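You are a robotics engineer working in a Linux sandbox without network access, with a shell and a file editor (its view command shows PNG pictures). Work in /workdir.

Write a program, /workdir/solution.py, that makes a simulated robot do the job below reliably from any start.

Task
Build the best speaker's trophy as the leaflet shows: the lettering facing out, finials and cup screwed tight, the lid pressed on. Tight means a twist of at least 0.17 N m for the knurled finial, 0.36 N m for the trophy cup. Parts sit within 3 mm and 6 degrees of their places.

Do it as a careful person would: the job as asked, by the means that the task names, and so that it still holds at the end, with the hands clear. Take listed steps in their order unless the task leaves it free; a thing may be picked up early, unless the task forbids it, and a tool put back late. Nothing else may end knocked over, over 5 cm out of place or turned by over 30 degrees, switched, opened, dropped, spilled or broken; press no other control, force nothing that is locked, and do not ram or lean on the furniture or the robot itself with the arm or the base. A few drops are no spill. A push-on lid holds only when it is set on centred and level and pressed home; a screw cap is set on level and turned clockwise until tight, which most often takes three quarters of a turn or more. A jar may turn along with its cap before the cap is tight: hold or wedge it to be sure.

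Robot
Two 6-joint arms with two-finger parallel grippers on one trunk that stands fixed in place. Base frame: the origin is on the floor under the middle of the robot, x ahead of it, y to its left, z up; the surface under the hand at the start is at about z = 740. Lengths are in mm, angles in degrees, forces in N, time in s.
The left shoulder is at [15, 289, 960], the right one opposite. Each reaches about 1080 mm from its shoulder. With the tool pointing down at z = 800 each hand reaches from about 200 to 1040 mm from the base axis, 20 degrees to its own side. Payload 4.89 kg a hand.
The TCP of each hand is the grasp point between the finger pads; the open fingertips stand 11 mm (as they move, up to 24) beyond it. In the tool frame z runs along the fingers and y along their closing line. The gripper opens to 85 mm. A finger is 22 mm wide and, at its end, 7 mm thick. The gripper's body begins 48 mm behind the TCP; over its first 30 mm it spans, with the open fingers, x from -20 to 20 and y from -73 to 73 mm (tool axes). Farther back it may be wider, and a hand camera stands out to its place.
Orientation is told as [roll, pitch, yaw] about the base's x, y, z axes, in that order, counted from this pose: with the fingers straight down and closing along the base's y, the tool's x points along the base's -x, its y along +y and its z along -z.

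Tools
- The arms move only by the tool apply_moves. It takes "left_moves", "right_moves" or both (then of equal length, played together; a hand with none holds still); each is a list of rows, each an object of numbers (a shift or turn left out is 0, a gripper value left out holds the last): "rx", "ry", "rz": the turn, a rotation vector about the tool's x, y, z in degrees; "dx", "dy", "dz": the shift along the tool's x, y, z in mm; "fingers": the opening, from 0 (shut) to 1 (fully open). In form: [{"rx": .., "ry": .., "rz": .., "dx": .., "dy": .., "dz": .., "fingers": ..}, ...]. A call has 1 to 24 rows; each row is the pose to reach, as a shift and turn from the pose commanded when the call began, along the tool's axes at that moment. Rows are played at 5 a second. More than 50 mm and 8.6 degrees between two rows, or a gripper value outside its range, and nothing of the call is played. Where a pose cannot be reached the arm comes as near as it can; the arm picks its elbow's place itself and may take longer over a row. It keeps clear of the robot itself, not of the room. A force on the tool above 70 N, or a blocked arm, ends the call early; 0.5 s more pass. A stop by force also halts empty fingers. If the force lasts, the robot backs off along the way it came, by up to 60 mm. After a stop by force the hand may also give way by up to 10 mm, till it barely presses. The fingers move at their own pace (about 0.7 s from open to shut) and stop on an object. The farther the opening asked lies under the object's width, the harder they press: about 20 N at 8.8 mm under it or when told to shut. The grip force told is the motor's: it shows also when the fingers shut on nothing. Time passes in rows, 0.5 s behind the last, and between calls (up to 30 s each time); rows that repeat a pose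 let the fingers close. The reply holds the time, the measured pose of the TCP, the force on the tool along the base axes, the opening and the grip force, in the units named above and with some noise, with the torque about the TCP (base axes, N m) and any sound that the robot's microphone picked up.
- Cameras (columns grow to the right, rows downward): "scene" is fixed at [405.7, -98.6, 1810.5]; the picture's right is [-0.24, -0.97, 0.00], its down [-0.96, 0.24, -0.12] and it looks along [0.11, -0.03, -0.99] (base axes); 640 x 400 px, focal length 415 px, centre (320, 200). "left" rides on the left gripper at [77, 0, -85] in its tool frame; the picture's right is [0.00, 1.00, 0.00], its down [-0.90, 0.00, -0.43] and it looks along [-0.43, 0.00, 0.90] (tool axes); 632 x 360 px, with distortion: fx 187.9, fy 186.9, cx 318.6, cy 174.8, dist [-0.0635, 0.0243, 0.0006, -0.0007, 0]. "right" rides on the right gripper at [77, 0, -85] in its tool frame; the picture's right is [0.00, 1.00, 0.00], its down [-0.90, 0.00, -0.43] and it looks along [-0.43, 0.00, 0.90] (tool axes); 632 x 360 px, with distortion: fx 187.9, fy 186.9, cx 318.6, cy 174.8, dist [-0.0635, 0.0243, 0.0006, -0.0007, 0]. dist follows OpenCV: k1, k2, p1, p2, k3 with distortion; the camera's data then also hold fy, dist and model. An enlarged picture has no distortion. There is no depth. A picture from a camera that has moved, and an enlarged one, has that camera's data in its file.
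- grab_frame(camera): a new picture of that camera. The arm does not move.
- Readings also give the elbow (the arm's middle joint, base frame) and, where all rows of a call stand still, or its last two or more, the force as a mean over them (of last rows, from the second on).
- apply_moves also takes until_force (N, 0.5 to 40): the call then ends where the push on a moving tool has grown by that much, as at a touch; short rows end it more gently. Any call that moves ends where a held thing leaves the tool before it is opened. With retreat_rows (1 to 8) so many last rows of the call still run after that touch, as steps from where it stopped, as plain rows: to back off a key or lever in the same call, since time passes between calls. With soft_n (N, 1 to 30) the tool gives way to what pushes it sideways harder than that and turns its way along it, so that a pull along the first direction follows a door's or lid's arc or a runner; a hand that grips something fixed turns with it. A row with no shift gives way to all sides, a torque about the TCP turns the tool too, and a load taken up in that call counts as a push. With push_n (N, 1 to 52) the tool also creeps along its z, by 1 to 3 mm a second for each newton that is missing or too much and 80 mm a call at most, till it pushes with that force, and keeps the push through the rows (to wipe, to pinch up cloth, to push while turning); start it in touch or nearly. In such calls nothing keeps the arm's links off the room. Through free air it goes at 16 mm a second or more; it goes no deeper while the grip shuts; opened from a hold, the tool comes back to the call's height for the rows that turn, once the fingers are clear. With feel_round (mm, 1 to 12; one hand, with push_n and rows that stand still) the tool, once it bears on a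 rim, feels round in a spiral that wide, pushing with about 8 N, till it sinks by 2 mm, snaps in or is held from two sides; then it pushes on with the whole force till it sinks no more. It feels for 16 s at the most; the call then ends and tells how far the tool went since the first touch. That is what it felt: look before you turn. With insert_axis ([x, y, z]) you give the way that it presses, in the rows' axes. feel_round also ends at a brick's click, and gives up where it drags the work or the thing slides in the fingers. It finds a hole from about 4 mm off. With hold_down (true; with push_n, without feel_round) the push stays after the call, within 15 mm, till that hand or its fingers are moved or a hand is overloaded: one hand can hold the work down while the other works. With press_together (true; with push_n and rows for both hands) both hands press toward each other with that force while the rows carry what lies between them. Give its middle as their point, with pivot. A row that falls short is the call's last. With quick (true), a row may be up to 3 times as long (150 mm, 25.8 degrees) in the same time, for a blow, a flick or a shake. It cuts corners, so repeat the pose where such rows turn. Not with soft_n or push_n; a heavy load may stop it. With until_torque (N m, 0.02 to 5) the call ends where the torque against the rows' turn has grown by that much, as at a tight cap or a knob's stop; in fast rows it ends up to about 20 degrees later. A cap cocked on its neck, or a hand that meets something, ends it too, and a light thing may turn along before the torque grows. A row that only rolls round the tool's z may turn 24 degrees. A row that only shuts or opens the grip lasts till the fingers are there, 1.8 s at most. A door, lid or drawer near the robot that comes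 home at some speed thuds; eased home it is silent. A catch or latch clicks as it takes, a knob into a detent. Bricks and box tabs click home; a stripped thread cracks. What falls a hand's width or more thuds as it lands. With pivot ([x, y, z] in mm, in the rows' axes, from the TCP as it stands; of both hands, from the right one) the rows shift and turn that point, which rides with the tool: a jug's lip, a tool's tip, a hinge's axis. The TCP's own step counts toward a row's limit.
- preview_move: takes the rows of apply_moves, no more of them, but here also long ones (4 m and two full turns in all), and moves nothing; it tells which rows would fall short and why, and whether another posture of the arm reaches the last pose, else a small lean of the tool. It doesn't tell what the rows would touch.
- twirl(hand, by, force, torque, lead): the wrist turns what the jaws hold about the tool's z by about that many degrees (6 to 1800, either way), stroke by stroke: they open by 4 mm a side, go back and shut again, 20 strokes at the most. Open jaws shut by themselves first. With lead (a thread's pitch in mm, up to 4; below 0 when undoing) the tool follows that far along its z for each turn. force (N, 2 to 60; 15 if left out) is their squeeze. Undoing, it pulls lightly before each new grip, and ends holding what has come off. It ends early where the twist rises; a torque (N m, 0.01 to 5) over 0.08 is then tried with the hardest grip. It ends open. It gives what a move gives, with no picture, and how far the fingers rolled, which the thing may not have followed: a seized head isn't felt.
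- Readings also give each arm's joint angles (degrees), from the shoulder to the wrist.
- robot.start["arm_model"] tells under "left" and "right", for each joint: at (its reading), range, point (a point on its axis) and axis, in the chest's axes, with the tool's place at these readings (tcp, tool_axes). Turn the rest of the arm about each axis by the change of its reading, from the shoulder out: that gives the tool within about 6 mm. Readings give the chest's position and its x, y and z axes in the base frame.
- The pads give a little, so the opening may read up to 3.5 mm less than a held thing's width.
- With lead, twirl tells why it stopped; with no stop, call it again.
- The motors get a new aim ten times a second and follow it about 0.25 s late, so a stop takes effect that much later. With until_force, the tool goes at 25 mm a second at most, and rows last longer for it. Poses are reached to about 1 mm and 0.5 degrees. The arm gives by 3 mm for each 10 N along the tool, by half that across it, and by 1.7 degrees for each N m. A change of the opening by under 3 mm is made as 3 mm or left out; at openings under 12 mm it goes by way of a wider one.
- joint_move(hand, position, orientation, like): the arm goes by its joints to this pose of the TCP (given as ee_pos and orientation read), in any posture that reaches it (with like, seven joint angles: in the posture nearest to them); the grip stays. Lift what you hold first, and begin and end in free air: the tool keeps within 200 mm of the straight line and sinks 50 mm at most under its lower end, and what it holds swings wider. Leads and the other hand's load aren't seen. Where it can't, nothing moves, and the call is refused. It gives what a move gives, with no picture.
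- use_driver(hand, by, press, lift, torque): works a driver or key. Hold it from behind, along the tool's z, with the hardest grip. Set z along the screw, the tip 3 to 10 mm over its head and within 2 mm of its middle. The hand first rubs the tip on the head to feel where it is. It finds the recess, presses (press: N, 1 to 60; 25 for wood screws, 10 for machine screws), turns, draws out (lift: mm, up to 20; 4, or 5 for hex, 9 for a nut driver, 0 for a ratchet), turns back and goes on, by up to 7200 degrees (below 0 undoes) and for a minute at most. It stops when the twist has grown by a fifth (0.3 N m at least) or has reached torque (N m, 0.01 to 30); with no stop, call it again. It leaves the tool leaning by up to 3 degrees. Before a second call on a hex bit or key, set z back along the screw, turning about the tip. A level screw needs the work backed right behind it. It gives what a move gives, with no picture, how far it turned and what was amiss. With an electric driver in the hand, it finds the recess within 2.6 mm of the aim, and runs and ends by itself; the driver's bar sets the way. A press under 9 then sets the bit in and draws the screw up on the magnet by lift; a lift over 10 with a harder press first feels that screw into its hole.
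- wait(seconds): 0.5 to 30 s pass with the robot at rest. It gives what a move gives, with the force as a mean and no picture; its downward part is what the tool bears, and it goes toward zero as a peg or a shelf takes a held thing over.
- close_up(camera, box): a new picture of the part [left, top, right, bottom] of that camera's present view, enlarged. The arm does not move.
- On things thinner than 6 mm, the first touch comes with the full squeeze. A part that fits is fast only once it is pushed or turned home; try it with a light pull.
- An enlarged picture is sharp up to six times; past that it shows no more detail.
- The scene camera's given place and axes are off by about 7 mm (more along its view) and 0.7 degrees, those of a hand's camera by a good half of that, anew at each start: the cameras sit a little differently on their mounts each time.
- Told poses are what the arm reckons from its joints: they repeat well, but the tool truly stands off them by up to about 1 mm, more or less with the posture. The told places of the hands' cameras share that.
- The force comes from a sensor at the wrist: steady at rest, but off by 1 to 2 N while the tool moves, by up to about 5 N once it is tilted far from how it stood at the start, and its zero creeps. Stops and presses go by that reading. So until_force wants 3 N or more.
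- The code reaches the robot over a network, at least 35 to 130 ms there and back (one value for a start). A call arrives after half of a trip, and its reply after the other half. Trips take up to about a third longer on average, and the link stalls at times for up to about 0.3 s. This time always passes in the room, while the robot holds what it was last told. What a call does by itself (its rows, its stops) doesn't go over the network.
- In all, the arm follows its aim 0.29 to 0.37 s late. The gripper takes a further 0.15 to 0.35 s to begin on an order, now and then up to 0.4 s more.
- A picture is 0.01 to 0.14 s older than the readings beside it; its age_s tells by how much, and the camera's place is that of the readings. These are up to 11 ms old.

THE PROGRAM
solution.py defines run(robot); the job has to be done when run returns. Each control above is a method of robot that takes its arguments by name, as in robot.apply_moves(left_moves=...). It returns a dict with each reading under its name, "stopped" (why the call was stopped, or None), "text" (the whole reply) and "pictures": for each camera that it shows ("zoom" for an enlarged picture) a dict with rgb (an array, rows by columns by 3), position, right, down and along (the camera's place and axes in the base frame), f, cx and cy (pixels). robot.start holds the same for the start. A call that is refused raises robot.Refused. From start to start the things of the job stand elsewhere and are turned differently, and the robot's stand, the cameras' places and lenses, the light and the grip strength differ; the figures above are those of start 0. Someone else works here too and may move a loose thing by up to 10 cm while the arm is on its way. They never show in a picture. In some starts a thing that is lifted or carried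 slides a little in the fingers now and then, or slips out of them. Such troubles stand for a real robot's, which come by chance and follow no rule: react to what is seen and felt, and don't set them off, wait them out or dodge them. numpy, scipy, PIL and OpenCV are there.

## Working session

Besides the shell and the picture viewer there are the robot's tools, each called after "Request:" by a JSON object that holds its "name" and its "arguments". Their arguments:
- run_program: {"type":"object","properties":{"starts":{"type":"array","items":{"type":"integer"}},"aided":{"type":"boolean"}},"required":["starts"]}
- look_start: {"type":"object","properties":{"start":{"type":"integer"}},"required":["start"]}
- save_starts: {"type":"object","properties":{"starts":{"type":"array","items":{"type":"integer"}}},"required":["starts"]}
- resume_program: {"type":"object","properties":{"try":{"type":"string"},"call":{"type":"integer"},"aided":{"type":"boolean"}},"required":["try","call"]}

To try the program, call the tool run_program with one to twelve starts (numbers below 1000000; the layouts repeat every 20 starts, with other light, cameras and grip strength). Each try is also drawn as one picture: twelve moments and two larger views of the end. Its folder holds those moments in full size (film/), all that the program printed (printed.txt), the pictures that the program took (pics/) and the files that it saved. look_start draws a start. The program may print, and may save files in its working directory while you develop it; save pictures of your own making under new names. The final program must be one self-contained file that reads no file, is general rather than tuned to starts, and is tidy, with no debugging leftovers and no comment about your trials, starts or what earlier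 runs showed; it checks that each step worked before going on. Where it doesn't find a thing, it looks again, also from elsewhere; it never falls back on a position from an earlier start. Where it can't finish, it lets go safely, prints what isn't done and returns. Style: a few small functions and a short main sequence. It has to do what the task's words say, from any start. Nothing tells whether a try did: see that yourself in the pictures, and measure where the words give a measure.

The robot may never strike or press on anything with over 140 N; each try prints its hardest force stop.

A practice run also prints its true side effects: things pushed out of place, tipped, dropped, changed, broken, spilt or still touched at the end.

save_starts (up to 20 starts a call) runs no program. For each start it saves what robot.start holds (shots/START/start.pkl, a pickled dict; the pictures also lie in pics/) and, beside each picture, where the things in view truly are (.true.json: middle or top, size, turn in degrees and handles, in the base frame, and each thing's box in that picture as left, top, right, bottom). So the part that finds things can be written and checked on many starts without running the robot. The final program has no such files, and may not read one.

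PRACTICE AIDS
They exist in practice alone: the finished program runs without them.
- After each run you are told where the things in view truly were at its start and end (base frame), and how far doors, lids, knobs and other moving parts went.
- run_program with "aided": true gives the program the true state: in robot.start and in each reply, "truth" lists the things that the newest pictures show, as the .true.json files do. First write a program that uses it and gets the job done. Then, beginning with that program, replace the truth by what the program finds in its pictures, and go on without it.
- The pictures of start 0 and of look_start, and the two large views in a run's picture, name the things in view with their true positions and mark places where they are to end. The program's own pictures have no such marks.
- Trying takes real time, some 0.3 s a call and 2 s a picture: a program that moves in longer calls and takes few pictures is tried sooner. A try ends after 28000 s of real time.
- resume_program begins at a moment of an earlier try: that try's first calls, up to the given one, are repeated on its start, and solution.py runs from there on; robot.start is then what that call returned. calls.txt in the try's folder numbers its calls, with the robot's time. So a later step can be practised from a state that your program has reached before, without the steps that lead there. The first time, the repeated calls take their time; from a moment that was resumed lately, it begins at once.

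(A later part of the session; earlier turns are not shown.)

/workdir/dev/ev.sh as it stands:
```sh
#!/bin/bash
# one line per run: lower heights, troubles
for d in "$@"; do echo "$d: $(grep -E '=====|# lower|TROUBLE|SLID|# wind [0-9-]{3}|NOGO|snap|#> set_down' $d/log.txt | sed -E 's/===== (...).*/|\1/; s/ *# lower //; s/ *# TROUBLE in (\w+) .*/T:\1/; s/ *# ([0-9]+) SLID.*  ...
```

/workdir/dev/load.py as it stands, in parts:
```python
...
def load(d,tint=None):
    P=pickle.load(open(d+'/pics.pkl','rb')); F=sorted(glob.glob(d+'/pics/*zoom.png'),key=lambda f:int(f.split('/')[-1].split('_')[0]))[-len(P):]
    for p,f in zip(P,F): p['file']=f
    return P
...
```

Request:
{"name": "run_program", "arguments": {"starts": [100,101,102,103,104,105,106,107,108,109,110,111]}}

```text
start 100: the program ran to its end; ended at 844 s after 391 calls; force stops 0; side effects: none; picture: runs/024_start100/film.png
truly, at the start (base frame, mm): trophy base middle [630.0, -146.0, 806.0], turned -80.0 degrees; engraved plate middle [754.0, -150.0, 761.0], turned -85.0 degrees; speech bubble middle [761.0, -232.0, 771.0], turned -85.0 degrees; column foot middle [454.0, -45.0, 745.0], turned 59.0 degrees; trophy column middle [458.0, 41.0, 774.0], turned 145.0 degrees; column foot middle [471.0, -154.0, 745.0], turned 67.0 degrees; trophy column middle [591.0, 126.0, 774.0], turned 146.0 degrees; marble shelf middle [721.0, 67.0, 762.0], turned 122.0 degrees; short riser middle [650.0, -294.0, 751.0], turned -70.0 degrees; knurled finial middle [678.0, -384.0, 753.0], turned -76.0 degrees; knurled finial middle [499.0, -414.0, 753.0], turned 44.0 degrees; trophy cup middle [624.0, -507.0, 769.0], turned -18.0 degrees; trophy lid middle [562.0, -312.0, 769.0], turned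 46.0 degrees; plate holder middle [757.0, -182.0, 748.0], turned -85.0 degrees; leaflet middle [917.0, -184.0, 873.0], turned -95.0 degrees
truly, at the end (base frame, mm): trophy base middle [630.0, -146.0, 806.0], turned -80.0 degrees; engraved plate middle [597.0, -152.0, 788.0], turned -80.0 degrees; speech bubble middle [641.0, -144.0, 783.0], turned -80.0 degrees; column foot middle [632.0, -90.0, 773.0], turned 140.0 degrees; trophy column middle [632.0, -90.0, 812.0], turned 156.0 degrees; column foot middle [651.0, -198.0, 773.0], turned -1.0 degrees; trophy column middle [650.0, -198.0, 812.0], turned 64.0 degrees; marble shelf middle [641.0, -144.0, 868.0], turned -80.0 degrees; short riser middle [641.0, -144.0, 869.0], turned -13.0 degrees; knurled finial middle [632.0, -90.0, 871.0], turned -44.0 degrees; knurled finial middle [651.0, -199.0, 871.0], turned 62.0 degrees; trophy cup middle [641.0, -144.0, 909.0], turned -77.0 degrees; trophy lid middle [641.0, -144.0, 960.0], turned 56.0 degrees
Trying the foot again: the fingers missed the foot.
Screwed down by 2190 degrees; the twist at rest was 0.32 N m.
Screwed down by 2184 degrees; the twist at rest was 0.27 N m.
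Screwed down by 1085 degrees; the twist at rest was 0.59 N m.
The trophy is built.

start 101: the program ran to its end; ended at 881 s after 393 calls; force stops 0; side effects: none; picture: runs/024_start101/film.png
truly, at the start (base frame, mm): trophy base middle [555.0, -111.0, 806.0], turned 117.0 degrees; engraved plate middle [677.0, -71.0, 761.0], turned -85.0 degrees; speech bubble middle [684.0, -153.0, 771.0], turned -85.0 degrees; column foot middle [467.0, 104.0, 745.0], turned -85.0 degrees; trophy column middle [422.0, 2.0, 774.0], turned 146.0 degrees; column foot middle [568.0, 73.0, 745.0], turned -77.0 degrees; trophy column middle [430.0, -229.0, 774.0], turned -8.0 degrees; marble shelf middle [722.0, 74.0, 762.0], turned -92.0 degrees; short riser middle [595.0, -325.0, 751.0], turned 54.0 degrees; knurled finial middle [540.0, -382.0, 753.0], turned -16.0 degrees; knurled finial middle [702.0, -242.0, 753.0], turned 84.0 degrees; trophy cup middle [356.0, -151.0, 769.0], turned 160.0 degrees; trophy lid middle [664.0, -307.0, 769.0], turned -176.0 degrees; plate holder middle [680.0, -103.0, 748.0], turned -85.0 degrees; leaflet middle [875.0, -77.0, 873.0], turned -92.0 degrees
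truly, at the end (base frame, mm): trophy base middle [555.0, -110.0, 806.0], turned 116.0 degrees; engraved plate middle [585.0, -96.0, 788.0], turned 116.0 degrees; speech bubble middle [544.0, -115.0, 783.0], turned 116.0 degrees; column foot middle [569.0, -165.0, 773.0], turned 163.0 degrees; trophy column middle [521.0, -66.0, 812.0], turned 98.0 degrees; column foot middle [521.0, -67.0, 773.0], turned -143.0 degrees; trophy column middle [569.0, -165.0, 812.0], turned -46.0 degrees; marble shelf middle [545.0, -116.0, 868.0], turned 116.0 degrees; short riser middle [545.0, -115.0, 869.0], turned 36.0 degrees; knurled finial middle [520.0, -66.0, 871.0], turned 19.0 degrees; knurled finial middle [569.0, -165.0, 871.0], turned 76.0 degrees; trophy cup middle [545.0, -116.0, 909.0], turned 120.0 degrees; trophy lid middle [545.0, -116.0, 960.0], turned -165.0 degrees
Screwed down by 2171 degrees; the twist at rest was 0.28 N m.
Trying the finial again: the fingers missed the finial.
Screwed down by 2183 degrees; the twist at rest was 0.33 N m.
Screwed down by 1085 degrees; the twist at rest was 0.60 N m.
The trophy is built.

start 102: the program ran to its end; ended at 1071 s after 492 calls; force stops 0; side effects: none; picture: runs/024_start102/film.png
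truly, at the start (base frame, mm): trophy base middle [457.0, -81.0, 806.0], turned -3.0 degrees; engraved plate middle [647.0, -78.0, 761.0], turned -87.0 degrees; speech bubble middle [651.0, -160.0, 771.0], turned -87.0 degrees; column foot middle [434.0, -173.0, 745.0], turned -15.0 degrees; trophy column middle [337.0, 60.0, 774.0], turned -169.0 degrees; column foot middle [582.0, -236.0, 745.0], turned 8.0 degrees; trophy column middle [502.0, 22.0, 774.0], turned 163.0 degrees; marble shelf middle [653.0, 44.0, 762.0], turned 11.0 degrees; short riser middle [468.0, -270.0, 751.0], turned 169.0 degrees; knurled finial middle [641.0, -236.0, 753.0], turned 133.0 degrees; knurled finial middle [354.0, -227.0, 753.0], turned -177.0 degrees; trophy cup middle [569.0, -318.0, 769.0], turned -159.0 degrees; trophy lid middle [612.0, -418.0, 769.0], turned -135.0 degrees; plate holder middle [648.0, -110.0, 748.0], turned -87.0 degrees; leaflet middle [863.0, -83.0, 873.0], turned -95.0 degrees
truly, at the end (base frame, mm): trophy base middle [457.0, -81.0, 806.0], turned -3.0 degrees; engraved plate middle [455.0, -113.0, 788.0], turned -3.0 degrees; speech bubble middle [458.0, -69.0, 783.0], turned -3.0 degrees; column foot middle [403.0, -66.0, 773.0], turned 28.0 degrees; trophy column middle [513.0, -72.0, 812.0], turned 171.0 degrees; column foot middle [513.0, -72.0, 773.0], turned 116.0 degrees; trophy column middle [403.0, -66.0, 812.0], turned 149.0 degrees; marble shelf middle [458.0, -69.0, 868.0], turned -3.0 degrees; short riser middle [458.0, -69.0, 869.0], turned -160.0 degrees; knurled finial middle [513.0, -72.0, 871.0], turned 159.0 degrees; knurled finial middle [403.0, -66.0, 871.0], turned -172.0 degrees; trophy cup middle [458.0, -69.0,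 909.0], turned 178.0 degrees; trophy lid middle [458.0, -69.0, 960.0], turned -44.0 degrees
Trying the foot again: the arm did not get through: stopped in row 9 (right hand): the held thing left the tool; the commanded pose is now the measured one.
Trying the finial again: the arm did not get through: stopped in row 4 (right hand): the held thing left the tool; the commanded pose is now the measured one.
Screwed down by 2166 degrees; the twist at rest was 0.25 N m.
Screwed down by 2166 degrees; the twist at rest was 0.25 N m.
Screwed down by 1089 degrees; the twist at rest was 0.69 N m.
Trying the lid again: the arm did not get through: stopped in row 4 (right hand): the held thing left the tool; the commanded pose is now the measured one.
Trying the lid again: the lid is not where it was.
The trophy is built.

start 103: the program ran to its end; ended at 865 s after 389 calls; force stops 0; side effects: none; picture: runs/024_start103/film.png
truly, at the start (base frame, mm): trophy base middle [569.0, -177.0, 806.0], turned 85.0 degrees; engraved plate middle [689.0, -124.0, 761.0], turned -93.0 degrees; speech bubble middle [685.0, -206.0, 771.0], turned -93.0 degrees; column foot middle [625.0, 180.0, 745.0], turned 143.0 degrees; trophy column middle [698.0, -25.0, 774.0], turned -24.0 degrees; column foot middle [529.0, 56.0, 745.0], turned 108.0 degrees; trophy column middle [636.0, 86.0, 774.0], turned -48.0 degrees; marble shelf middle [351.0, -18.0, 762.0], turned -98.0 degrees; short riser middle [466.0, -239.0, 751.0], turned -1.0 degrees; knurled finial middle [404.0, -307.0, 753.0], turned -61.0 degrees; knurled finial middle [431.0, 42.0, 753.0], turned 101.0 degrees; trophy cup middle [618.0, -330.0, 769.0], turned 162.0 degrees; trophy lid middle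 [334.0, -269.0, 769.0], turned -82.0 degrees; plate holder middle [688.0, -156.0, 748.0], turned -93.0 degrees; leaflet middle [872.0, -107.0, 873.0], turned -90.0 degrees
truly, at the end (base frame, mm): trophy base middle [568.0, -177.0, 806.0], turned 85.0 degrees; engraved plate middle [601.0, -180.0, 788.0], turned 85.0 degrees; speech bubble middle [556.0, -176.0, 783.0], turned 85.0 degrees; column foot middle [551.0, -230.0, 773.0], turned 79.0 degrees; trophy column middle [551.0, -231.0, 812.0], turned -1.0 degrees; column foot middle [561.0, -121.0, 773.0], turned 146.0 degrees; trophy column middle [561.0, -121.0, 812.0], turned -21.0 degrees; marble shelf middle [556.0, -177.0, 868.0], turned -95.0 degrees; short riser middle [556.0, -176.0, 869.0], turned -121.0 degrees; knurled finial middle [561.0, -121.0, 871.0], turned -61.0 degrees; knurled finial middle [551.0, -231.0, 871.0], turned 60.0 degrees; trophy cup middle [556.0, -177.0, 909.0], turned -93.0 degrees; trophy lid middle [556.0, -177.0, 960.0], turned -73.0 degrees
Trying the foot again: the fingers missed the foot.
Screwed down by 2190 degrees; the twist at rest was 0.30 N m.
Screwed down by 2189 degrees; the twist at rest was 0.28 N m.
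Screwed down by 1089 degrees; the twist at rest was 0.59 N m.
The trophy is built.

start 104: the program ran to its end; ended at 789 s after 369 calls; force stops 0; side effects: none; picture: runs/024_start104/film.png
truly, at the start (base frame, mm): trophy base middle [494.0, -102.0, 806.0], turned -163.0 degrees; engraved plate middle [681.0, -35.0, 761.0], turned -92.0 degrees; speech bubble middle [678.0, -117.0, 771.0], turned -92.0 degrees; column foot middle [611.0, 17.0, 745.0], turned -173.0 degrees; trophy column middle [514.0, 92.0, 774.0], turned 107.0 degrees; column foot middle [491.0, 156.0, 745.0], turned 59.0 degrees; trophy column middle [383.0, 54.0, 774.0], turned 79.0 degrees; marble shelf middle [636.0, 91.0, 762.0], turned 0.0 degrees; short riser middle [538.0, -218.0, 751.0], turned 24.0 degrees; knurled finial middle [445.0, -325.0, 753.0], turned -105.0 degrees; knurled finial middle [568.0, -331.0, 753.0], turned -174.0 degrees; trophy cup middle [743.0, -404.0, 769.0], turned -177.0 degrees; trophy lid middle [655.0, -261.0, 769.0], turned -72.0 degrees; plate holder middle [679.0, -67.0, 748.0], turned -92.0 degrees; leaflet middle [855.0, -42.0, 873.0], turned -87.0 degrees
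truly, at the end (base frame, mm): trophy base middle [494.0, -103.0, 806.0], turned -163.0 degrees; engraved plate middle [484.0, -71.0, 788.0], turned -163.0 degrees; speech bubble middle [497.0, -114.0, 783.0], turned -163.0 degrees; column foot middle [445.0, -131.0, 773.0], turned -82.0 degrees; trophy column middle [549.0, -98.0, 812.0], turned 81.0 degrees; column foot middle [550.0, -98.0, 773.0], turned -13.0 degrees; trophy column middle [445.0, -131.0, 812.0], turned 50.0 degrees; marble shelf middle [498.0, -114.0, 868.0], turned 17.0 degrees; short riser middle [498.0, -114.0, 869.0], turned -50.0 degrees; knurled finial middle [550.0, -98.0, 871.0], turned -93.0 degrees; knurled finial middle [445.0, -131.0, 871.0], turned -161.0 degrees; trophy cup middle [498.0, -114.0, 909.0], turned -159.0 degrees; trophy lid middle [498.0, -114.0, 960.0], turned -55.0 degrees
Screwed down by 2165 degrees; the twist at rest was 0.31 N m.
Screwed down by 2172 degrees; the twist at rest was 0.27 N m.
Screwed down by 1085 degrees; the twist at rest was 0.58 N m.
The trophy is built.

start 105: the program ran to its end; ended at 971 s after 463 calls; force stops 0; side effects: none; picture: runs/024_start105/film.png
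truly, at the start (base frame, mm): trophy base middle [515.0, -180.0, 806.0], turned -162.0 degrees; engraved plate middle [685.0, -214.0, 761.0], turned -74.0 degrees; speech bubble middle [708.0, -293.0, 771.0], turned -74.0 degrees; column foot middle [470.0, -340.0, 745.0], turned -85.0 degrees; trophy column middle [413.0, -37.0, 774.0], turned 27.0 degrees; column foot middle [637.0, 21.0, 745.0], turned 82.0 degrees; trophy column middle [441.0, 74.0, 774.0], turned -83.0 degrees; marble shelf middle [708.0, -35.0, 762.0], turned -89.0 degrees; short riser middle [414.0, -421.0, 751.0], turned -31.0 degrees; knurled finial middle [618.0, -289.0, 753.0], turned 5.0 degrees; knurled finial middle [328.0, -388.0, 753.0], turned 155.0 degrees; trophy cup middle [556.0, -427.0, 769.0], turned 126.0 degrees; trophy lid middle [665.0, -473.0, 769.0], turned 50.0 degrees; plate holder middle [694.0, -245.0, 748.0], turned -74.0 degrees
truly, at the end (base frame, mm): trophy base middle [514.0, -180.0, 806.0], turned -162.0 degrees; engraved plate middle [504.0, -149.0, 788.0], turned -162.0 degrees; speech bubble middle [518.0, -192.0, 783.0], turned -162.0 degrees; column foot middle [466.0, -208.0, 773.0], turned -35.0 degrees; trophy column middle [570.0, -175.0, 812.0], turned 17.0 degrees; column foot middle [570.0, -174.0, 773.0], turned 75.0 degrees; trophy column middle [466.0, -208.0, 812.0], turned -113.0 degrees; marble shelf middle [518.0, -191.0, 868.0], turned -162.0 degrees; short riser middle [518.0, -192.0, 869.0], turned 3.0 degrees; knurled finial middle [465.0, -209.0, 871.0], turned -1.0 degrees; knurled finial middle [570.0, -175.0, 871.0], turned -150.0 degrees; trophy cup middle [518.0, -191.0, 909.0], turned -161.0 degrees; trophy lid middle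 [518.0, -191.0, 960.0], turned 86.0 degrees; lamp reflector middle [513.0, 663.0, 748.0], turned -180.0 degrees
Trying the plate again: the arm did not get through: stopped in row 5 (right hand): the held thing left the tool; the commanded pose is now the measured one.
Trying the bubble again: the part slipped out of the fingers.
Screwed down by 2166 degrees; the twist at rest was 0.27 N m.
Screwed down by 2183 degrees; the twist at rest was 0.31 N m.
Screwed down by 1088 degrees; the twist at rest was 0.69 N m.
The trophy is built.

start 106: the program ran to its end; ended at 902 s after 425 calls; force stops 0; side effects: none; picture: runs/024_start106/film.png
truly, at the start (base frame, mm): trophy base middle [558.0, -92.0, 806.0], turned -89.0 degrees; engraved plate middle [679.0, -116.0, 761.0], turned -84.0 degrees; speech bubble middle [688.0, -197.0, 771.0], turned -84.0 degrees; column foot middle [446.0, -285.0, 745.0], turned 122.0 degrees; trophy column middle [590.0, -237.0, 774.0], turned 125.0 degrees; column foot middle [472.0, 177.0, 745.0], turned -123.0 degrees; trophy column middle [593.0, 78.0, 774.0], turned 179.0 degrees; marble shelf middle [725.0, 199.0, 762.0], turned -161.0 degrees; short riser middle [528.0, 34.0, 751.0], turned 3.0 degrees; knurled finial middle [309.0, -227.0, 753.0], turned 125.0 degrees; knurled finial middle [523.0, -379.0, 753.0], turned -108.0 degrees; trophy cup middle [617.0, -348.0, 769.0], turned -179.0 degrees; trophy lid middle [422.0, -149.0, 769.0], turned 104.0 degrees; plate holder middle [682.0, -147.0, 748.0], turned -84.0 degrees; leaflet middle [829.0, -161.0, 873.0], turned -89.0 degrees
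truly, at the end (base frame, mm): trophy base middle [558.0, -92.0, 806.0], turned -89.0 degrees; engraved plate middle [525.0, -92.0, 788.0], turned -89.0 degrees; speech bubble middle [570.0, -92.0, 783.0], turned -89.0 degrees; column foot middle [571.0, -146.0, 773.0], turned 64.0 degrees; trophy column middle [569.0, -36.0, 812.0], turned -177.0 degrees; column foot middle [569.0, -37.0, 773.0], turned -87.0 degrees; trophy column middle [571.0, -146.0, 812.0], turned -142.0 degrees; marble shelf middle [570.0, -91.0, 868.0], turned -89.0 degrees; short riser middle [570.0, -91.0, 869.0], turned -40.0 degrees; knurled finial middle [571.0, -146.0, 871.0], turned 119.0 degrees; knurled finial middle [569.0, -36.0, 871.0], turned -111.0 degrees; trophy cup middle [570.0, -91.0, 909.0], turned -82.0 degrees; trophy lid middle [570.0, -91.0, 960.0], turned 109.0 degrees
Trying the finial again: the arm did not get through: stopped in row 3 (right hand): the held thing left the tool; the commanded pose is now the measured one.
Screwed down by 2184 degrees; the twist at rest was 0.22 N m.
Screwed down by 2196 degrees; the twist at rest was 0.25 N m.
Screwed down by 1094 degrees; the twist at rest was 0.45 N m.
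The trophy is built.

start 107: the program ran to its end; ended at 863 s after 397 calls; force stops 0; side effects: none; picture: runs/024_start107/film.png
truly, at the start (base frame, mm): trophy base middle [594.0, -109.0, 806.0], turned -87.0 degrees; engraved plate middle [705.0, -102.0, 761.0], turned -79.0 degrees; speech bubble middle [720.0, -183.0, 771.0], turned -79.0 degrees; column foot middle [412.0, -6.0, 745.0], turned -149.0 degrees; trophy column middle [409.0, -305.0, 774.0], turned -72.0 degrees; column foot middle [355.0, 101.0, 745.0], turned 19.0 degrees; trophy column middle [337.0, 22.0, 774.0], turned 80.0 degrees; marble shelf middle [582.0, 146.0, 762.0], turned -149.0 degrees; short riser middle [462.0, -181.0, 751.0], turned -17.0 degrees; knurled finial middle [733.0, -361.0, 753.0], turned -26.0 degrees; knurled finial middle [458.0, -417.0, 753.0], turned -173.0 degrees; trophy cup middle [562.0, -271.0, 769.0], turned -142.0 degrees; trophy lid middle [676.0, -269.0, 769.0], turned -87.0 degrees; plate holder middle [711.0, -133.0, 748.0], turned -79.0 degrees; leaflet middle [873.0, -85.0, 873.0], turned -87.0 degrees
truly, at the end (base frame, mm): trophy base middle [595.0, -109.0, 806.0], turned -87.0 degrees; engraved plate middle [562.0, -111.0, 788.0], turned -86.0 degrees; speech bubble middle [606.0, -108.0, 783.0], turned -87.0 degrees; column foot middle [604.0, -53.0, 773.0], turned -133.0 degrees; trophy column middle [604.0, -53.0, 812.0], turned -22.0 degrees; column foot middle [610.0, -163.0, 773.0], turned -81.0 degrees; marble shelf middle [607.0, -108.0, 868.0], turned -87.0 degrees; short riser middle [607.0, -109.0, 869.0], turned 1.0 degrees; knurled finial middle [609.0, -163.0, 871.0], turned -4.0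 degrees; knurled finial middle [604.0, -53.0, 871.0], turned -148.0 degrees; trophy cup middle [535.0, -267.0, 763.0], turned 133.0 degrees; trophy lid middle [676.0, -269.0, 769.0], turned -87.0 degrees
Trying the plate again: the arm did not get through: stopped in row 5 (right hand): the held thing left the tool; the commanded pose is now the measured one.
Screwed down by 2206 degrees; the twist at rest was 0.25 N m.
Screwed down by 2208 degrees; the twist at rest was 0.24 N m.
Trying the cup again: the arm did not get through: stopped in row 4 (right hand): the held thing left the tool; the commanded pose is now the measured one.
Stopped: <lambda>() takes 2 positional arguments but 3 were given. Not done: cup, lid.

start 108: the program ran to its end; ended at 853 s after 400 calls; force stops 0; side effects: none; picture: runs/024_start108/film.png
truly, at the start (base frame, mm): trophy base middle [551.0, -167.0, 806.0], turned 86.0 degrees; engraved plate middle [698.0, -126.0, 761.0], turned -100.0 degrees; speech bubble middle [683.0, -206.0, 771.0], turned -100.0 degrees; column foot middle [389.0, -66.0, 745.0], turned -150.0 degrees; trophy column middle [402.0, 25.0, 774.0], turned 8.0 degrees; column foot middle [486.0, 6.0, 745.0], turned 164.0 degrees; trophy column middle [456.0, -234.0, 774.0], turned 136.0 degrees; marble shelf middle [651.0, 78.0, 762.0], turned -121.0 degrees; short riser middle [515.0, -381.0, 751.0], turned -143.0 degrees; knurled finial middle [459.0, -121.0, 753.0], turned -87.0 degrees; knurled finial middle [544.0, -304.0, 753.0], turned -1.0 degrees; trophy cup middle [686.0, -385.0, 769.0], turned 90.0 degrees; trophy lid middle [387.0, -366.0, 769.0], turned 128.0 degrees; plate holder middle [692.0, -157.0, 748.0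], turned -100.0 degrees; leaflet middle [861.0, -130.0, 873.0], turned -90.0 degrees
truly, at the end (base frame, mm): trophy base middle [550.0, -167.0, 806.0], turned 86.0 degrees; engraved plate middle [582.0, -169.0, 788.0], turned 86.0 degrees; speech bubble middle [538.0, -166.0, 783.0], turned 86.0 degrees; column foot middle [533.0, -221.0, 773.0], turned -69.0 degrees; trophy column middle [542.0, -111.0, 812.0], turned 20.0 degrees; column foot middle [542.0, -111.0, 773.0], turned -155.0 degrees; trophy column middle [534.0, -221.0, 812.0], turned 163.0 degrees; marble shelf middle [538.0, -166.0, 868.0], turned -95.0 degrees; short riser middle [538.0, -166.0, 869.0], turned -100.0 degrees; knurled finial middle [542.0, -111.0, 871.0], turned -71.0 degrees; knurled finial middle [534.0, -221.0, 871.0], turned 50.0 degrees; trophy cup middle [538.0, -166.0, 909.0], turned -94.0 degrees; trophy lid middle [538.0, -166.0, 960.0], turned 157.0 degrees; lamp reflector middle [513.0, 713.0, 748.0], turned -180.0 degrees
Screwed down by 2166 degrees; the twist at rest was 0.32 N m.
Trying the finial again: the fingers missed the finial.
Screwed down by 2183 degrees; the twist at rest was 0.33 N m.
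Screwed down by 1089 degrees; the twist at rest was 0.58 N m.
The trophy is built.

start 109: the program ran to its end; ended at 852 s after 388 calls; force stops 0; side effects: none; picture: runs/024_start109/film.png
truly, at the start (base frame, mm): trophy base middle [434.0, -168.0, 806.0], turned -178.0 degrees; engraved plate middle [704.0, 3.0, 761.0], turned -96.0 degrees; speech bubble middle [696.0, -79.0, 771.0], turned -96.0 degrees; column foot middle [470.0, 110.0, 745.0], turned -177.0 degrees; trophy column middle [521.0, 20.0, 774.0], turned -143.0 degrees; column foot middle [425.0, 191.0, 745.0], turned -167.0 degrees; trophy column middle [436.0, 40.0, 774.0], turned 22.0 degrees; marble shelf middle [646.0, 159.0, 762.0], turned 77.0 degrees; short riser middle [613.0, -161.0, 751.0], turned 17.0 degrees; knurled finial middle [437.0, -298.0, 753.0], turned -159.0 degrees; knurled finial middle [730.0, -198.0, 753.0], turned -63.0 degrees; trophy cup middle [467.0, -368.0, 769.0], turned -5.0 degrees; trophy lid middle [622.0, -245.0, 769.0], turned -153.0 degrees; plate holder middle [701.0, -29.0, 748.0], turned -96.0 degrees; leaflet middle [878.0, -180.0, 873.0], turned -88.0 degrees
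truly, at the end (base frame, mm): trophy base middle [433.0, -168.0, 806.0], turned -177.0 degrees; engraved plate middle [432.0, -136.0, 788.0], turned -178.0 degrees; speech bubble middle [434.0, -180.0, 783.0], turned -177.0 degrees; column foot middle [379.0, -183.0, 773.0], turned 171.0 degrees; trophy column middle [489.0, -178.0, 812.0], turned -156.0 degrees; column foot middle [489.0, -178.0, 773.0], turned 153.0 degrees; trophy column middle [379.0, -183.0, 812.0], turned -3.0 degrees; marble shelf middle [433.0, -180.0, 868.0], turned 3.0 degrees; short riser middle [433.0, -180.0, 869.0], turned -11.0 degrees; knurled finial middle [489.0, -178.0, 871.0], turned 142.0 degrees; knurled finial middle [379.0, -183.0, 871.0], turned -51.0 degrees; trophy cup middle [433.0, -180.0, 909.0], turned 7.0 degrees; trophy lid middle [433.0, -180.0, 960.0], turned -136.0 degrees
Screwed down by 2172 degrees; the twist at rest was 0.29 N m.
Trying the finial again: the fingers missed the finial.
Screwed down by 2166 degrees; the twist at rest was 0.27 N m.
Screwed down by 1082 degrees; the twist at rest was 0.56 N m.
The trophy is built.

start 110: the program ran to its end; ended at 788 s after 366 calls; force stops 0; side effects: none; picture: runs/024_start110/film.png
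truly, at the start (base frame, mm): trophy base middle [404.0, -107.0, 806.0], turned -69.0 degrees; engraved plate middle [651.0, -187.0, 761.0], turned -99.0 degrees; speech bubble middle [637.0, -268.0, 771.0], turned -99.0 degrees; column foot middle [615.0, -52.0, 745.0], turned -84.0 degrees; trophy column middle [455.0, 109.0, 774.0], turned 82.0 degrees; column foot middle [640.0, 133.0, 745.0], turned -147.0 degrees; trophy column middle [619.0, 225.0, 774.0], turned -99.0 degrees; marble shelf middle [659.0, 52.0, 762.0], turned 180.0 degrees; short riser middle [530.0, -154.0, 751.0], turned -9.0 degrees; knurled finial middle [540.0, -376.0, 753.0], turned 163.0 degrees; knurled finial middle [547.0, -36.0, 753.0], turned 179.0 degrees; trophy cup middle [645.0, -398.0, 769.0], turned -80.0 degrees; trophy lid middle [510.0, -266.0, 769.0], turned -53.0 degrees; plate holder middle [645.0, -219.0, 748.0], turned -99.0 degrees
truly, at the end (base frame, mm): trophy base middle [403.0, -107.0, 806.0], turned -69.0 degrees; engraved plate middle [372.0, -118.0, 788.0], turned -70.0 degrees; speech bubble middle [415.0, -102.0, 783.0], turned -69.0 degrees; column foot middle [433.0, -154.0, 773.0], turned -148.0 degrees; trophy column middle [434.0, -154.0, 812.0], turned 13.0 degrees; column foot middle [396.0, -51.0, 773.0], turned 10.0 degrees; trophy column middle [395.0, -52.0, 812.0], turned -75.0 degrees; marble shelf middle [414.0, -102.0, 868.0], turned -69.0 degrees; short riser middle [415.0, -103.0, 869.0], turned 8.0 degrees; knurled finial middle [395.0, -51.0, 871.0], turned -150.0 degrees; knurled finial middle [434.0, -154.0, 871.0], turned 163.0 degrees; trophy cup middle [414.0, -102.0, 909.0], turned -64.0 degrees; trophy lid middle [414.0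, -102.0, 960.0], turned -29.0 degrees
Screwed down by 2184 degrees; the twist at rest was 0.26 N m.
Screwed down by 2183 degrees; the twist at rest was 0.25 N m.
Screwed down by 1097 degrees; the twist at rest was 0.54 N m.
The trophy is built.

start 111: the program ran to its end; ended at 774 s after 361 calls; force stops 0; side effects: none; picture: runs/024_start111/film.png
truly, at the start (base frame, mm): trophy base middle [593.0, -142.0, 806.0], turned -91.0 degrees; engraved plate middle [688.0, -61.0, 761.0], turned -85.0 degrees; speech bubble middle [695.0, -143.0, 771.0], turned -85.0 degrees; column foot middle [547.0, 33.0, 745.0], turned 14.0 degrees; trophy column middle [584.0, 185.0, 774.0], turned -1.0 degrees; column foot middle [576.0, 115.0, 745.0], turned 161.0 degrees; trophy column middle [728.0, 109.0, 774.0], turned 12.0 degrees; marble shelf middle [375.0, 29.0, 762.0], turned -108.0 degrees; short riser middle [483.0, -289.0, 751.0], turned 76.0 degrees; knurled finial middle [481.0, -203.0, 753.0], turned 111.0 degrees; knurled finial middle [429.0, -309.0, 753.0], turned -5.0 degrees; trophy cup middle [573.0, -301.0, 769.0], turned 3.0 degrees; trophy lid middle [393.0, -235.0, 769.0], turned 80.0 degrees; plate holder middle [691.0, -93.0, 748.0], turned -85.0 degrees; leaflet middle [839.0, -136.0, 873.0], turned -90.0 degrees
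truly, at the end (base frame, mm): trophy base middle [594.0, -141.0, 806.0], turned -92.0 degrees; engraved plate middle [561.0, -141.0, 788.0], turned -92.0 degrees; speech bubble middle [606.0, -142.0, 783.0], turned -92.0 degrees; column foot middle [608.0, -86.0, 773.0], turned 27.0 degrees; trophy column middle [604.0, -196.0, 812.0], turned 15.0 degrees; column foot middle [604.0, -196.0, 773.0], turned 148.0 degrees; trophy column middle [608.0, -87.0, 812.0], turned 72.0 degrees; marble shelf middle [606.0, -141.0, 868.0], turned -92.0 degrees; short riser middle [606.0, -141.0, 869.0], turned 109.0 degrees; knurled finial middle [604.0, -197.0, 871.0], turned 102.0 degrees; knurled finial middle [608.0, -87.0, 871.0], turned 20.0 degrees; trophy cup middle [606.0, -141.0, 909.0], turned 86.0 degrees; trophy lid middle [606.0, -141.0, 960.0], turned 78.0 degrees; plate holder middle [691.0, -93.0, 748.0], turned -85.0 degrees
Screwed down by 2172 degrees; the twist at rest was 0.34 N m.
Screwed down by 2178 degrees; the twist at rest was 0.30 N m.
Screwed down by 1089 degrees; the twist at rest was 0.62 N m.
The trophy is built.
```

```bash
cd /workdir; bash dev/ev.sh runs/024* | sed 's/runs.024_start//' | cut -c1-330; for n in 100 101 103 108 109; do echo == $n; grep -B7 -m1 'fingers missed' runs/024_start$n/log.txt | cut -c1-130; grep -A22 -m1 'fingers missed' runs/024_start$n/log.txt | grep survey | cut -c1-240; done
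```

```text
100: |pla -0.0 |bub -0.1 |foo 0.1 |foo T:take -1.4 |col -0.8 |col -0.4 |she -0.0 |fin -0.1 w2130 |fin 0.2 w2130 |ris 0.1 |cup -0.1 w1050 |lid -0.5 snap22 
101: |pla 0.2 |bub -0.0 |foo -0.3 |foo 0.2 |col 0.0 |col 0.0 |she 0.3 |fin 0.0 w2130 |fin T:take -0.2 w2130 |ris -0.3 |cup 0.1 w1050 |lid -0.6 snap13 
102: |pla 1.1 |bub -0.2 |foo 0.1 |foo T:put -0.1 |col -0.1 |col -0.5 |she -0.1 |fin T:put -0.2 w2130 |fin -1.5 w2130 |ris -0.4 |cup -0.4 w1050 |lid T:put T:take -0.8 snap23 
103: |pla 0.1 |bub -0.0 |foo -0.3 |foo T:take 0.2 |col -0.0 |col -0.1 |she 0.1 |fin -0.1 w2130 |fin -0.0 w2130 |ris 0.2 |cup -0.0 w1050 |lid -0.6 snap31 
104: |pla 4.5 |bub -0.4 |foo -1.0 |foo 0.2 |col -0.5 |col -0.6 |she 0.3 |fin -0.3 w2130 |fin -0.3 w2130 |ris 0.8 |cup -0.1 w1050 |lid -0.3 snap14 
105: |pla T:put 0.0 |bub T:lower -0.2 |foo -0.6 |foo -0.1 |col -0.5 |col -0.2 |she -0.1 |fin nogo nogo nogo nogo nogo nogo nogo nogo nogo nogo nogo nogo DOWN 0.1 -0.5 w2130 |fin 0.2 w2130 |ris -0.7 |cup 0.1 w1050 |lid -0.8 snap32 
106: |pla -0.3 |bub -0.1 |foo 2.5 |foo -0.0 |col 0.1 |col -0.1 |she DOWN -0.2 -0.0 |fin T:put 0.4 w2130 |fin 0.0 w2130 |ris -0.2 |cup -0.1 w1051 |lid -0.1 snap22 
107: |pla T:put -0.1 |bub 0.1 |foo -0.3 |foo -1.1 |col 0.1 |col 0.3 |she -0.1 |fin -0.2 w2130 |fin -0.1 w2130 |ris -0.0 |cup T:put T:pick 
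108: |pla -0.2 |bub -0.2 |foo -0.1 |foo -0.5 |col 0.0 |col 0.1 |she -0.1 |fin -0.4 w2130 |fin DOWN -0.4 T:take -0.0 w2130 |ris -0.1 |cup -0.1 w1050 |lid -0.3 snap13 
109: |pla -0.1 |bub -0.2 |foo 0.1 |foo -0.2 |col -0.0 |col 0.1 |she 0.2 |fin -0.1 w2130 |fin T:take -0.4 w2130 |ris 0.1 |cup -0.1 w1051 |lid -0.3 snap23 
110: |pla -0.1 |bub -0.1 |foo -0.0 |foo 0.0 |col 0.0 |col -0.1 |she -0.1 |fin 0.1 w2130 |fin -0.3 w2130 |ris -0.3 |cup -0.3 w1050 |lid -0.4 snap24 
111: |pla -0.0 |bub -0.2 |foo -0.2 |foo -1.1 |col 0.4 |col 0.3 |she 0.1 |fin -0.3 w2130 |fin -0.1 w2130 |ris -0.5 |cup -0.5 w1050 |lid -0.5 snap23 
== 100
  #> take ('foot', array([ 470.2, -152.3,  744.8]))
t202.4 trave 474.2 -151.5 849.9 16.4 -27.9 0.6 g61.6/0 F -0.4 -0.1 0.7 Q 0.05 -0.09 -0.03 j0 
  # 33 sight foot 0.95 d [ 0.5 -1.3  0. ] yaw 0.5 rot 0.0
t204.2 open_ 474.2 -151.5 850.0 16.4 -27.9 0.6 g55.6/0 F -0.1 0.0 0.9 Q 0.03 -0.07 -0.03 j0 
t209.1 take 474.8 -152.1 766.2 16.6 -28.0 0.2 g55.6/0 F -0.5 0.4 0.8 Q -0.01 -0.12 0.00 j0 
t211.2 open_ 474.8 -152.1 766.3 16.6 -28.0 0.2 g0.0/23 F -0.5 0.3 0.8 Q 0.00 -0.11 0.00 j0 
t212.9 open_ 474.9 -152.0 766.6 16.6 -27.9 0.2 g56.3/0 F -0.1 0.3 0.7 Q 0.01 -0.06 -0.01 j0 
  # TROUBLE in take the fingers missed the foot
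  # survey base(630,-145) finial(678,-384) finial(499,-414) column(458,42) foot(492,-96) column(590,127) riser(649,-294) shelf(720,69) lid(562,-312) cup(625,-506) holder(756,-181) leaflet(916,-174)
== 101
  #> take ('finial', array([ 540.3, -381.6,  753. ]))
t510.0 trave 540.2 -381.7 849.1 -13.0 -0.0 0.1 g47.2/0 F 1.1 0.1 0.7 Q 0.01 0.17 -0.01 j1 
  # 63 sight finial 0.80 d [-0.5 -0.4 -0. ] yaw 1.3 rot 0.0
t512.0 open_ 540.2 -381.7 849.2 -13.0 -0.0 0.1 g41.2/0 F 1.4 0.1 0.3 Q 0.01 0.20 -0.02 j1 
t516.8 take 540.3 -382.3 767.9 -12.0 -0.0 0.1 g41.2/0 F 0.5 -0.4 0.5 Q 0.08 0.08 -0.01 j0 
t518.6 open_ 540.3 -382.3 767.9 -12.0 -0.0 0.1 g0.0/23 F 0.7 -0.3 0.4 Q 0.06 0.11 0.00 j0 
t520.4 open_ 540.3 -382.3 767.9 -12.0 -0.0 0.1 g41.2/0 F 0.8 -0.6 0.4 Q 0.10 0.11 -0.01 j0 
  # TROUBLE in take the fingers missed the finial
  # survey base(556,-111) finial(584,-426) riser(596,-325) lid(665,-307) cup(356,-151) holder(680,-102) leaflet(878,-74)
== 103
  #> take ('foot', array([528.4,  56. , 744.6]))
t221.4 trave 528.7 60.1 850.3 89.3 -28.2 0.1 g61.4/0 F -1.7 -1.8 0.0 Q 0.20 -0.24 0.11 j-44 
  # 33 sight foot 0.94 d [0.4 0.  0. ] yaw -1.0 rot 0.0
t223.3 open_ 528.8 60.1 850.4 89.3 -28.2 0.1 g55.5/0 F -1.6 -1.8 0.1 Q 0.20 -0.24 0.10 j-44 
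t228.0 take 528.7 60.3 766.1 88.3 -28.2 0.1 g55.5/0 F -1.9 -1.6 -0.2 Q 0.16 -0.25 0.13 j-43 
t229.9 open_ 529.0 60.3 766.4 88.3 -28.2 0.1 g0.0/23 F -2.2 -1.6 -0.4 Q 0.14 -0.30 0.14 j-43 
t231.9 open_ 528.9 60.3 766.5 88.3 -28.2 0.1 g55.5/0 F -1.9 -1.8 -0.4 Q 0.18 -0.27 0.11 j-43 
  # TROUBLE in take the fingers missed the foot
  # survey base(568,-177) finial(430,42) foot(535,-29) finial(404,-307) column(697,-25) column(634,86) shelf(350,-18) riser(466,-240) lid(334,-269) cup(617,-330) holder(687,-156) leaflet(872,-104)
== 108
  #> take ('finial', array([ 380., -110.,  753.]))
t505.7 trave 380.2 -110.0 849.7 30.1 -0.1 -0.1 g46.7/0 F 0.2 0.1 0.7 Q -0.02 -0.01 0.04 j-3 
  # 66 sight finial 0.75 d [-0.7 -0.5 -0. ] yaw 1.1 rot 0.0
t507.5 open_ 380.2 -110.1 849.8 30.1 -0.1 -0.1 g40.8/0 F 0.4 -0.1 0.6 Q 0.01 0.02 0.04 j-3 
t512.4 take 378.8 -110.6 768.9 31.1 -0.1 -0.1 g40.8/0 F -0.4 0.1 0.3 Q -0.02 -0.08 0.02 j-4 
t514.0 open_ 378.8 -110.6 768.9 31.1 -0.1 -0.1 g0.0/26 F 0.1 -0.1 0.4 Q 0.00 -0.01 0.02 j-4 
t515.7 open_ 378.8 -110.6 768.9 31.1 -0.1 -0.1 g41.3/0 F -0.4 -0.1 0.3 Q 0.00 -0.08 0.02 j-4 
  # TROUBLE in take the fingers missed the finial
  # survey base(550,-167) riser(515,-381) finial(302,-144) lid(388,-366) holder(692,-156) cup(686,-384) leaflet(860,-128)
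== 109
  #> take ('finial', array([ 729.4, -198.7,  752.9]))
t497.0 trave 729.7 -199.7 849.2 14.5 -0.0 0.1 g47.2/0 F 0.3 0.2 0.7 Q -0.05 0.05 -0.01 j-7 
  # 63 sight finial 0.82 d [ 0.2  0.7 -0. ] yaw -1.5 rot 0.0
t498.5 open_ 729.6 -199.7 849.3 14.5 -0.0 0.1 g41.2/0 F 0.5 0.3 0.6 Q -0.07 0.08 -0.01 j-7 
t503.4 take 729.7 -198.2 768.0 13.4 -0.0 0.1 g41.2/0 F 0.1 0.5 0.9 Q -0.07 0.02 -0.01 j-6 
t505.1 open_ 729.8 -198.2 768.1 12.9 -0.0 0.1 g0.0/23 F 0.2 -0.1 0.9 Q 0.00 0.03 -0.01 j-6 
t506.7 open_ 729.8 -198.2 768.1 12.9 -0.0 0.1 g40.8/0 F -0.2 0.1 1.2 Q -0.01 -0.02 -0.01 j-6 
  # TROUBLE in take the fingers missed the finial
  # survey base(433,-168) finial(736,-298) lid(622,-246) riser(612,-162) cup(467,-369) holder(700,-30) leaflet(879,-177)
```

```bash
cd /workdir; for n in 102 105 106 107; do echo == $n; grep -B4 -E 'left the tool$|slipped out' runs/024_start$n/log.txt | grep -E '^t|room' | cut -c1-150; done
```

```text
== 102
t228.7 take 585.3 -233.7 787.5 30.0 -28.2 -0.1 g39.6/36 F 0.3 -0.2 -1.2 Q -0.04 0.08 -0.02 j-18 
  # roomiest room 4.1 [516. -69. 795.  27. -28.   0.]
t231.7 trave 526.1 -92.2 936.8 27.5 -28.2 -0.3 g3.3/1 F 0.1 -0.4 -0.6 Q 0.06 0.04 -0.03 j-4 !! heard: thud | stopped in row 9 the held thing left the 
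t463.3 take 640.9 -235.0 788.6 61.2 -0.2 -0.1 g24.4/37 F -1.0 0.7 -1.2 Q -0.14 -0.13 -0.01 j-56 
  # roomiest room 5.7 [403. -66. 887.  27.   0.  -0.]
t465.1 trave 640.7 -235.1 907.1 61.2 -0.2 -0.2 g0.0/24 F -1.2 0.3 -0.6 Q -0.08 -0.20 -0.01 j-56 !! stopped in row 4 the held thing left the tool
t918.6 take 611.3 -417.5 801.6 -12.0 0.1 -0.1 g20.9/36 F -0.6 0.8 -0.8 Q -0.10 -0.12 -0.01 j-2 
  # roomiest room 11.6 [457. -69. 973.  27.   0.  -0.]
t920.6 trave 611.2 -417.4 918.5 -12.0 0.3 -0.1 g0.0/29 F -0.4 0.5 -0.6 Q -0.10 -0.06 0.00 j-2 !! stopped in row 4 the held thing left the tool
== 105
t98.2 take 684.7 -214.6 803.1 106.4 0.3 -0.0 g4.1/24 F -0.7 0.1 -0.4 Q -0.04 -0.10 0.00 j-100 
  # roomiest room 7.1 [ 504. -149.  810.   18.    0.   -0.]
t99.9 trave 673.9 -210.6 949.1 101.1 -0.3 -0.1 g0.0/20 F 0.0 -0.3 0.1 Q 0.04 0.00 0.01 j-94 !! stopped in row 5 the held thing left the tool
t223.7 trave 517.6 -192.2 956.0 18.2 0.1 -0.1 g8.0/28 F 0.1 -0.2 -0.3 Q 0.01 0.01 0.01 j-7 
t225.8 trave 517.6 -192.2 956.0 18.3 0.1 -0.1 g8.0/28 F 0.1 -0.1 -0.4 Q 0.01 0.02 0.00 j-7 
t227.2 put 517.9 -192.2 911.2 18.3 -0.0 -0.1 g0.0/23 F -0.4 0.1 0.2 Q -0.03 -0.05 0.01 j-7 !! heard: thud | stopped in row 4 the held thing left the t
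t232.2 lower 518.0 -192.2 833.7 18.3 -0.0 -0.1 g0.0/23 F -0.4 -0.3 0.9 Q 0.01 -0.07 0.00 j-7 !! stopped in row 22 TOUCH
== 106
t393.8 open_ 522.5 -379.4 850.0 -14.6 -0.1 -0.1 g40.9/0 F -1.1 0.9 0.7 Q -0.13 -0.16 -0.01 j3 
t398.6 take 523.0 -380.2 769.4 -17.3 -0.1 -0.1 g40.9/0 F -0.4 1.3 1.6 Q -0.17 -0.05 -0.01 j6 
t400.1 open_ 523.1 -380.2 769.3 -17.3 -0.1 -0.0 g24.9/22 F -0.5 1.2 1.4 Q -0.16 -0.06 -0.01 j6 
t402.5 take 522.5 -379.8 789.9 -17.3 -0.1 -0.1 g0.0/13 F -0.7 0.8 1.4 Q -0.09 -0.03 -0.02 j6 !! stopped in row 4 the held thing left the tool
  # roomiest room 6.5 [568. -36. 887.  31.  -0.   0.]
t404.3 trave 522.4 -380.1 857.5 -17.3 -0.0 0.0 g0.0/14 F 0.0 0.2 -0.5 Q -0.04 0.00 -0.02 j6 !! stopped in row 3 the held thing left the tool
== 107
t98.0 take 705.5 -101.4 802.6 100.9 -0.2 -0.1 g4.1/21 F 0.0 0.3 -0.9 Q -0.04 0.00 -0.01 j-85 
  # roomiest room 7.3 [ 561. -110.  810.   93.    0.   -0.]
t99.7 trave 677.6 -102.9 948.1 99.5 0.2 -0.1 g0.0/20 F -0.5 0.8 -0.4 Q -0.10 -0.07 0.00 j-84 !! stopped in row 5 the held thing left the tool
t756.4 take 561.8 -270.7 810.9 38.5 -0.2 0.2 g52.9/25 F -0.2 -0.1 -1.3 Q 0.00 -0.01 -0.02 j-37 
  # roomiest room 15.0 [ 607. -108.  932.  103.    0.   -0.]
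t757.9 trave 562.0 -271.0 936.6 38.5 -0.2 0.2 g11.6/2 F 0.6 0.5 -0.6 Q -0.08 0.10 -0.01 j-37 !! stopped in row 4 the held thing left the tool
```

```bash
cd /workdir; ls runs/024_start107/film | tail -4; ls runs/024_start107/pics | tail -12 | tr '\n' ' '; python - <<'E'
import pickle
P=pickle.load(open('/workdir/runs/022_start95/pics.pkl','rb'))
print([t for t in P[-1]['truth'] if 'column' in t['name'] and 'foot' not in t['name']][:2])
print([t for t in P[-3]['truth'] if 'cup' in t['name']][:2])
E
cat dev/mont.py; grep -A12 'slipped out' runs/024_start105/log.txt | grep '#' | cut -c1-200; grep -E 'check bubble|take \(.bubble' runs/024_start105/log.txt; grep -E "take \('lid|sight lid|take \('foot|take \('fin" runs/024_start102/log.txt
```

```text
08_456s.png
09_568s.png
10_705s.png
11_863s.png
428_zoom.json 428_zoom.png 430_zoom.json 430_zoom.png 432_zoom.json 432_zoom.png 434_zoom.json 434_zoom.png 436_zoom.json 436_zoom.png 438_zoom.json 438_zoom.png [{'name': 'trophy column', 'centre': [610.0, -227.0, 755.0], 'size': [30.0, 30.0, 68.0], 'yaw': 103.0, 'tilt': 90, 'foot_top_z': [736.0, 774.0]}, {'name': 'trophy column', 'centre': [399.0, 148.0, 774.0], 'size': [30.0, 30.0, 68.0], 'yaw': 78.0, 'tilt': 0, 'foot_top_z': [740.0, 808.0]}]
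[{'name': 'trophy cup', 'centre': [607.0, -294.0, 769.0], 'size': [79.0, 53.0, 58.0], 'yaw': 54.0, 'tilt': 0, 'foot_top_z': [740.0, 798.0]}]
import sys,pickle,glob,numpy as np
from PIL import Image,ImageDraw
def mont(ims,out,cols=3,labels=None,scale=1):
    ims=[Image.fromarray(i) if isinstance(i,np.ndarray) else i for i in ims]
    if scale!=1: ims=[i.resize((int(i.width*scale),int(i.height*scale)),Image.LANCZOS) for i in ims]
    w=max(i.width for i in ims)+4;h=max(i.height for i in ims)+4
    W=Image.new('RGB',(w*cols,h*((len(ims)+cols-1)//cols)))
    for j,i in enumerate(ims):
        W.paste(i,(w*(j%cols),h*(j//cols)))
        ImageDraw.Draw(W).text((w*(j%cols)+3,h*(j//cols)+3),str(labels[j] if labels else j),fill=(255,0,0))
    W.save(out)
if __name__=='__main__':
    mont([Image.open(f).convert('RGB') for f in sys.argv[3:]],sys.argv[1],int(sys.argv[2]),[f.split('/')[-1] for f in sys.argv[3:]])
  # TROUBLE in lower the part slipped out of the fingers
  # scores ris0.99* fin0.98* foo0.88* she0.86* fin0.85* lid0.85* foo0.83* col0.82* cup0.80* hol0.76* col0.74* bas0.66* ris0.54 foo0.51 ris0.47 col0.44 ris0.36 fin0.32
  # survey base(514,-181) riser(414,-422) finial(327,-390) foot(637,21) shelf(707,-34) finial(616,-290) lid(664,-474) foot(470,-340) column(413,-37) cup(555,-427) holder(693,-245) column(441,74) bubbl
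  # 47 sight trophy 0.83 d [ 0.5  0.3 -0. ] yaw 0.1 rot 0.0
  # 47 check bubble 0.90 d [-0.1  0.4 -0.2] yaw 0.1 rot 0.1
  #> take ('bubble', array([ 706.5, -293.4,  771.6]))
  # 47 check bubble 0.90 d [-0.1  0.4 -0.2] yaw 0.1 rot 0.1
  #> take ('bubble', array([ 518.3, -192.7,  783.5]))
  # 54 check bubble 0.90 d [-0.4  0.4 -0.8] yaw 0.3 rot 0.1
  #> take ('foot', array([ 433.8, -172.8,  745.3]))
  #> take ('foot', array([ 581.4, -235.2,  745.3]))
  #> take ('foot', array([ 542.7, -150.9,  745.3]))
  #> take ('finial', array([ 641. , -235.7,  753.3]))
  #> take ('finial', array([ 353.7, -226.5,  753.3]))
  #> take ('finial', array([ 684.6, -261.6,  753.3]))
  #> take ('lid', array([ 611.6, -417.5,  769.3]))
  # 113 sight lid 0.87 d [ 0.2  0.3 -0. ] yaw -0.4 rot 0.0
  #> take ('lid', array([457.3, -68.7, 960.7]))
  # 125 sight lid 0.49 d [ 0.4  0.6 -0. ] yaw -1.5 rot 0.1
  #> take ('lid', array([ 612.9, -418.4,  769.3]))
  # 132 sight lid 0.91 d [-0.3 -0.1  0. ] yaw -1.2 rot 0.0
```

```bash
cd /workdir; grep -A12 'slipped out' runs/024_start105/log.txt | grep 'survey' | cut -c190-300; python dev/mont.py /tmp/m.png 2 runs/024_start107/pics/430_zoom.png runs/024_start107/pics/432_zoom.png
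```

```text
1,74) bubble(678,-197) leaflet(880,-164)
```

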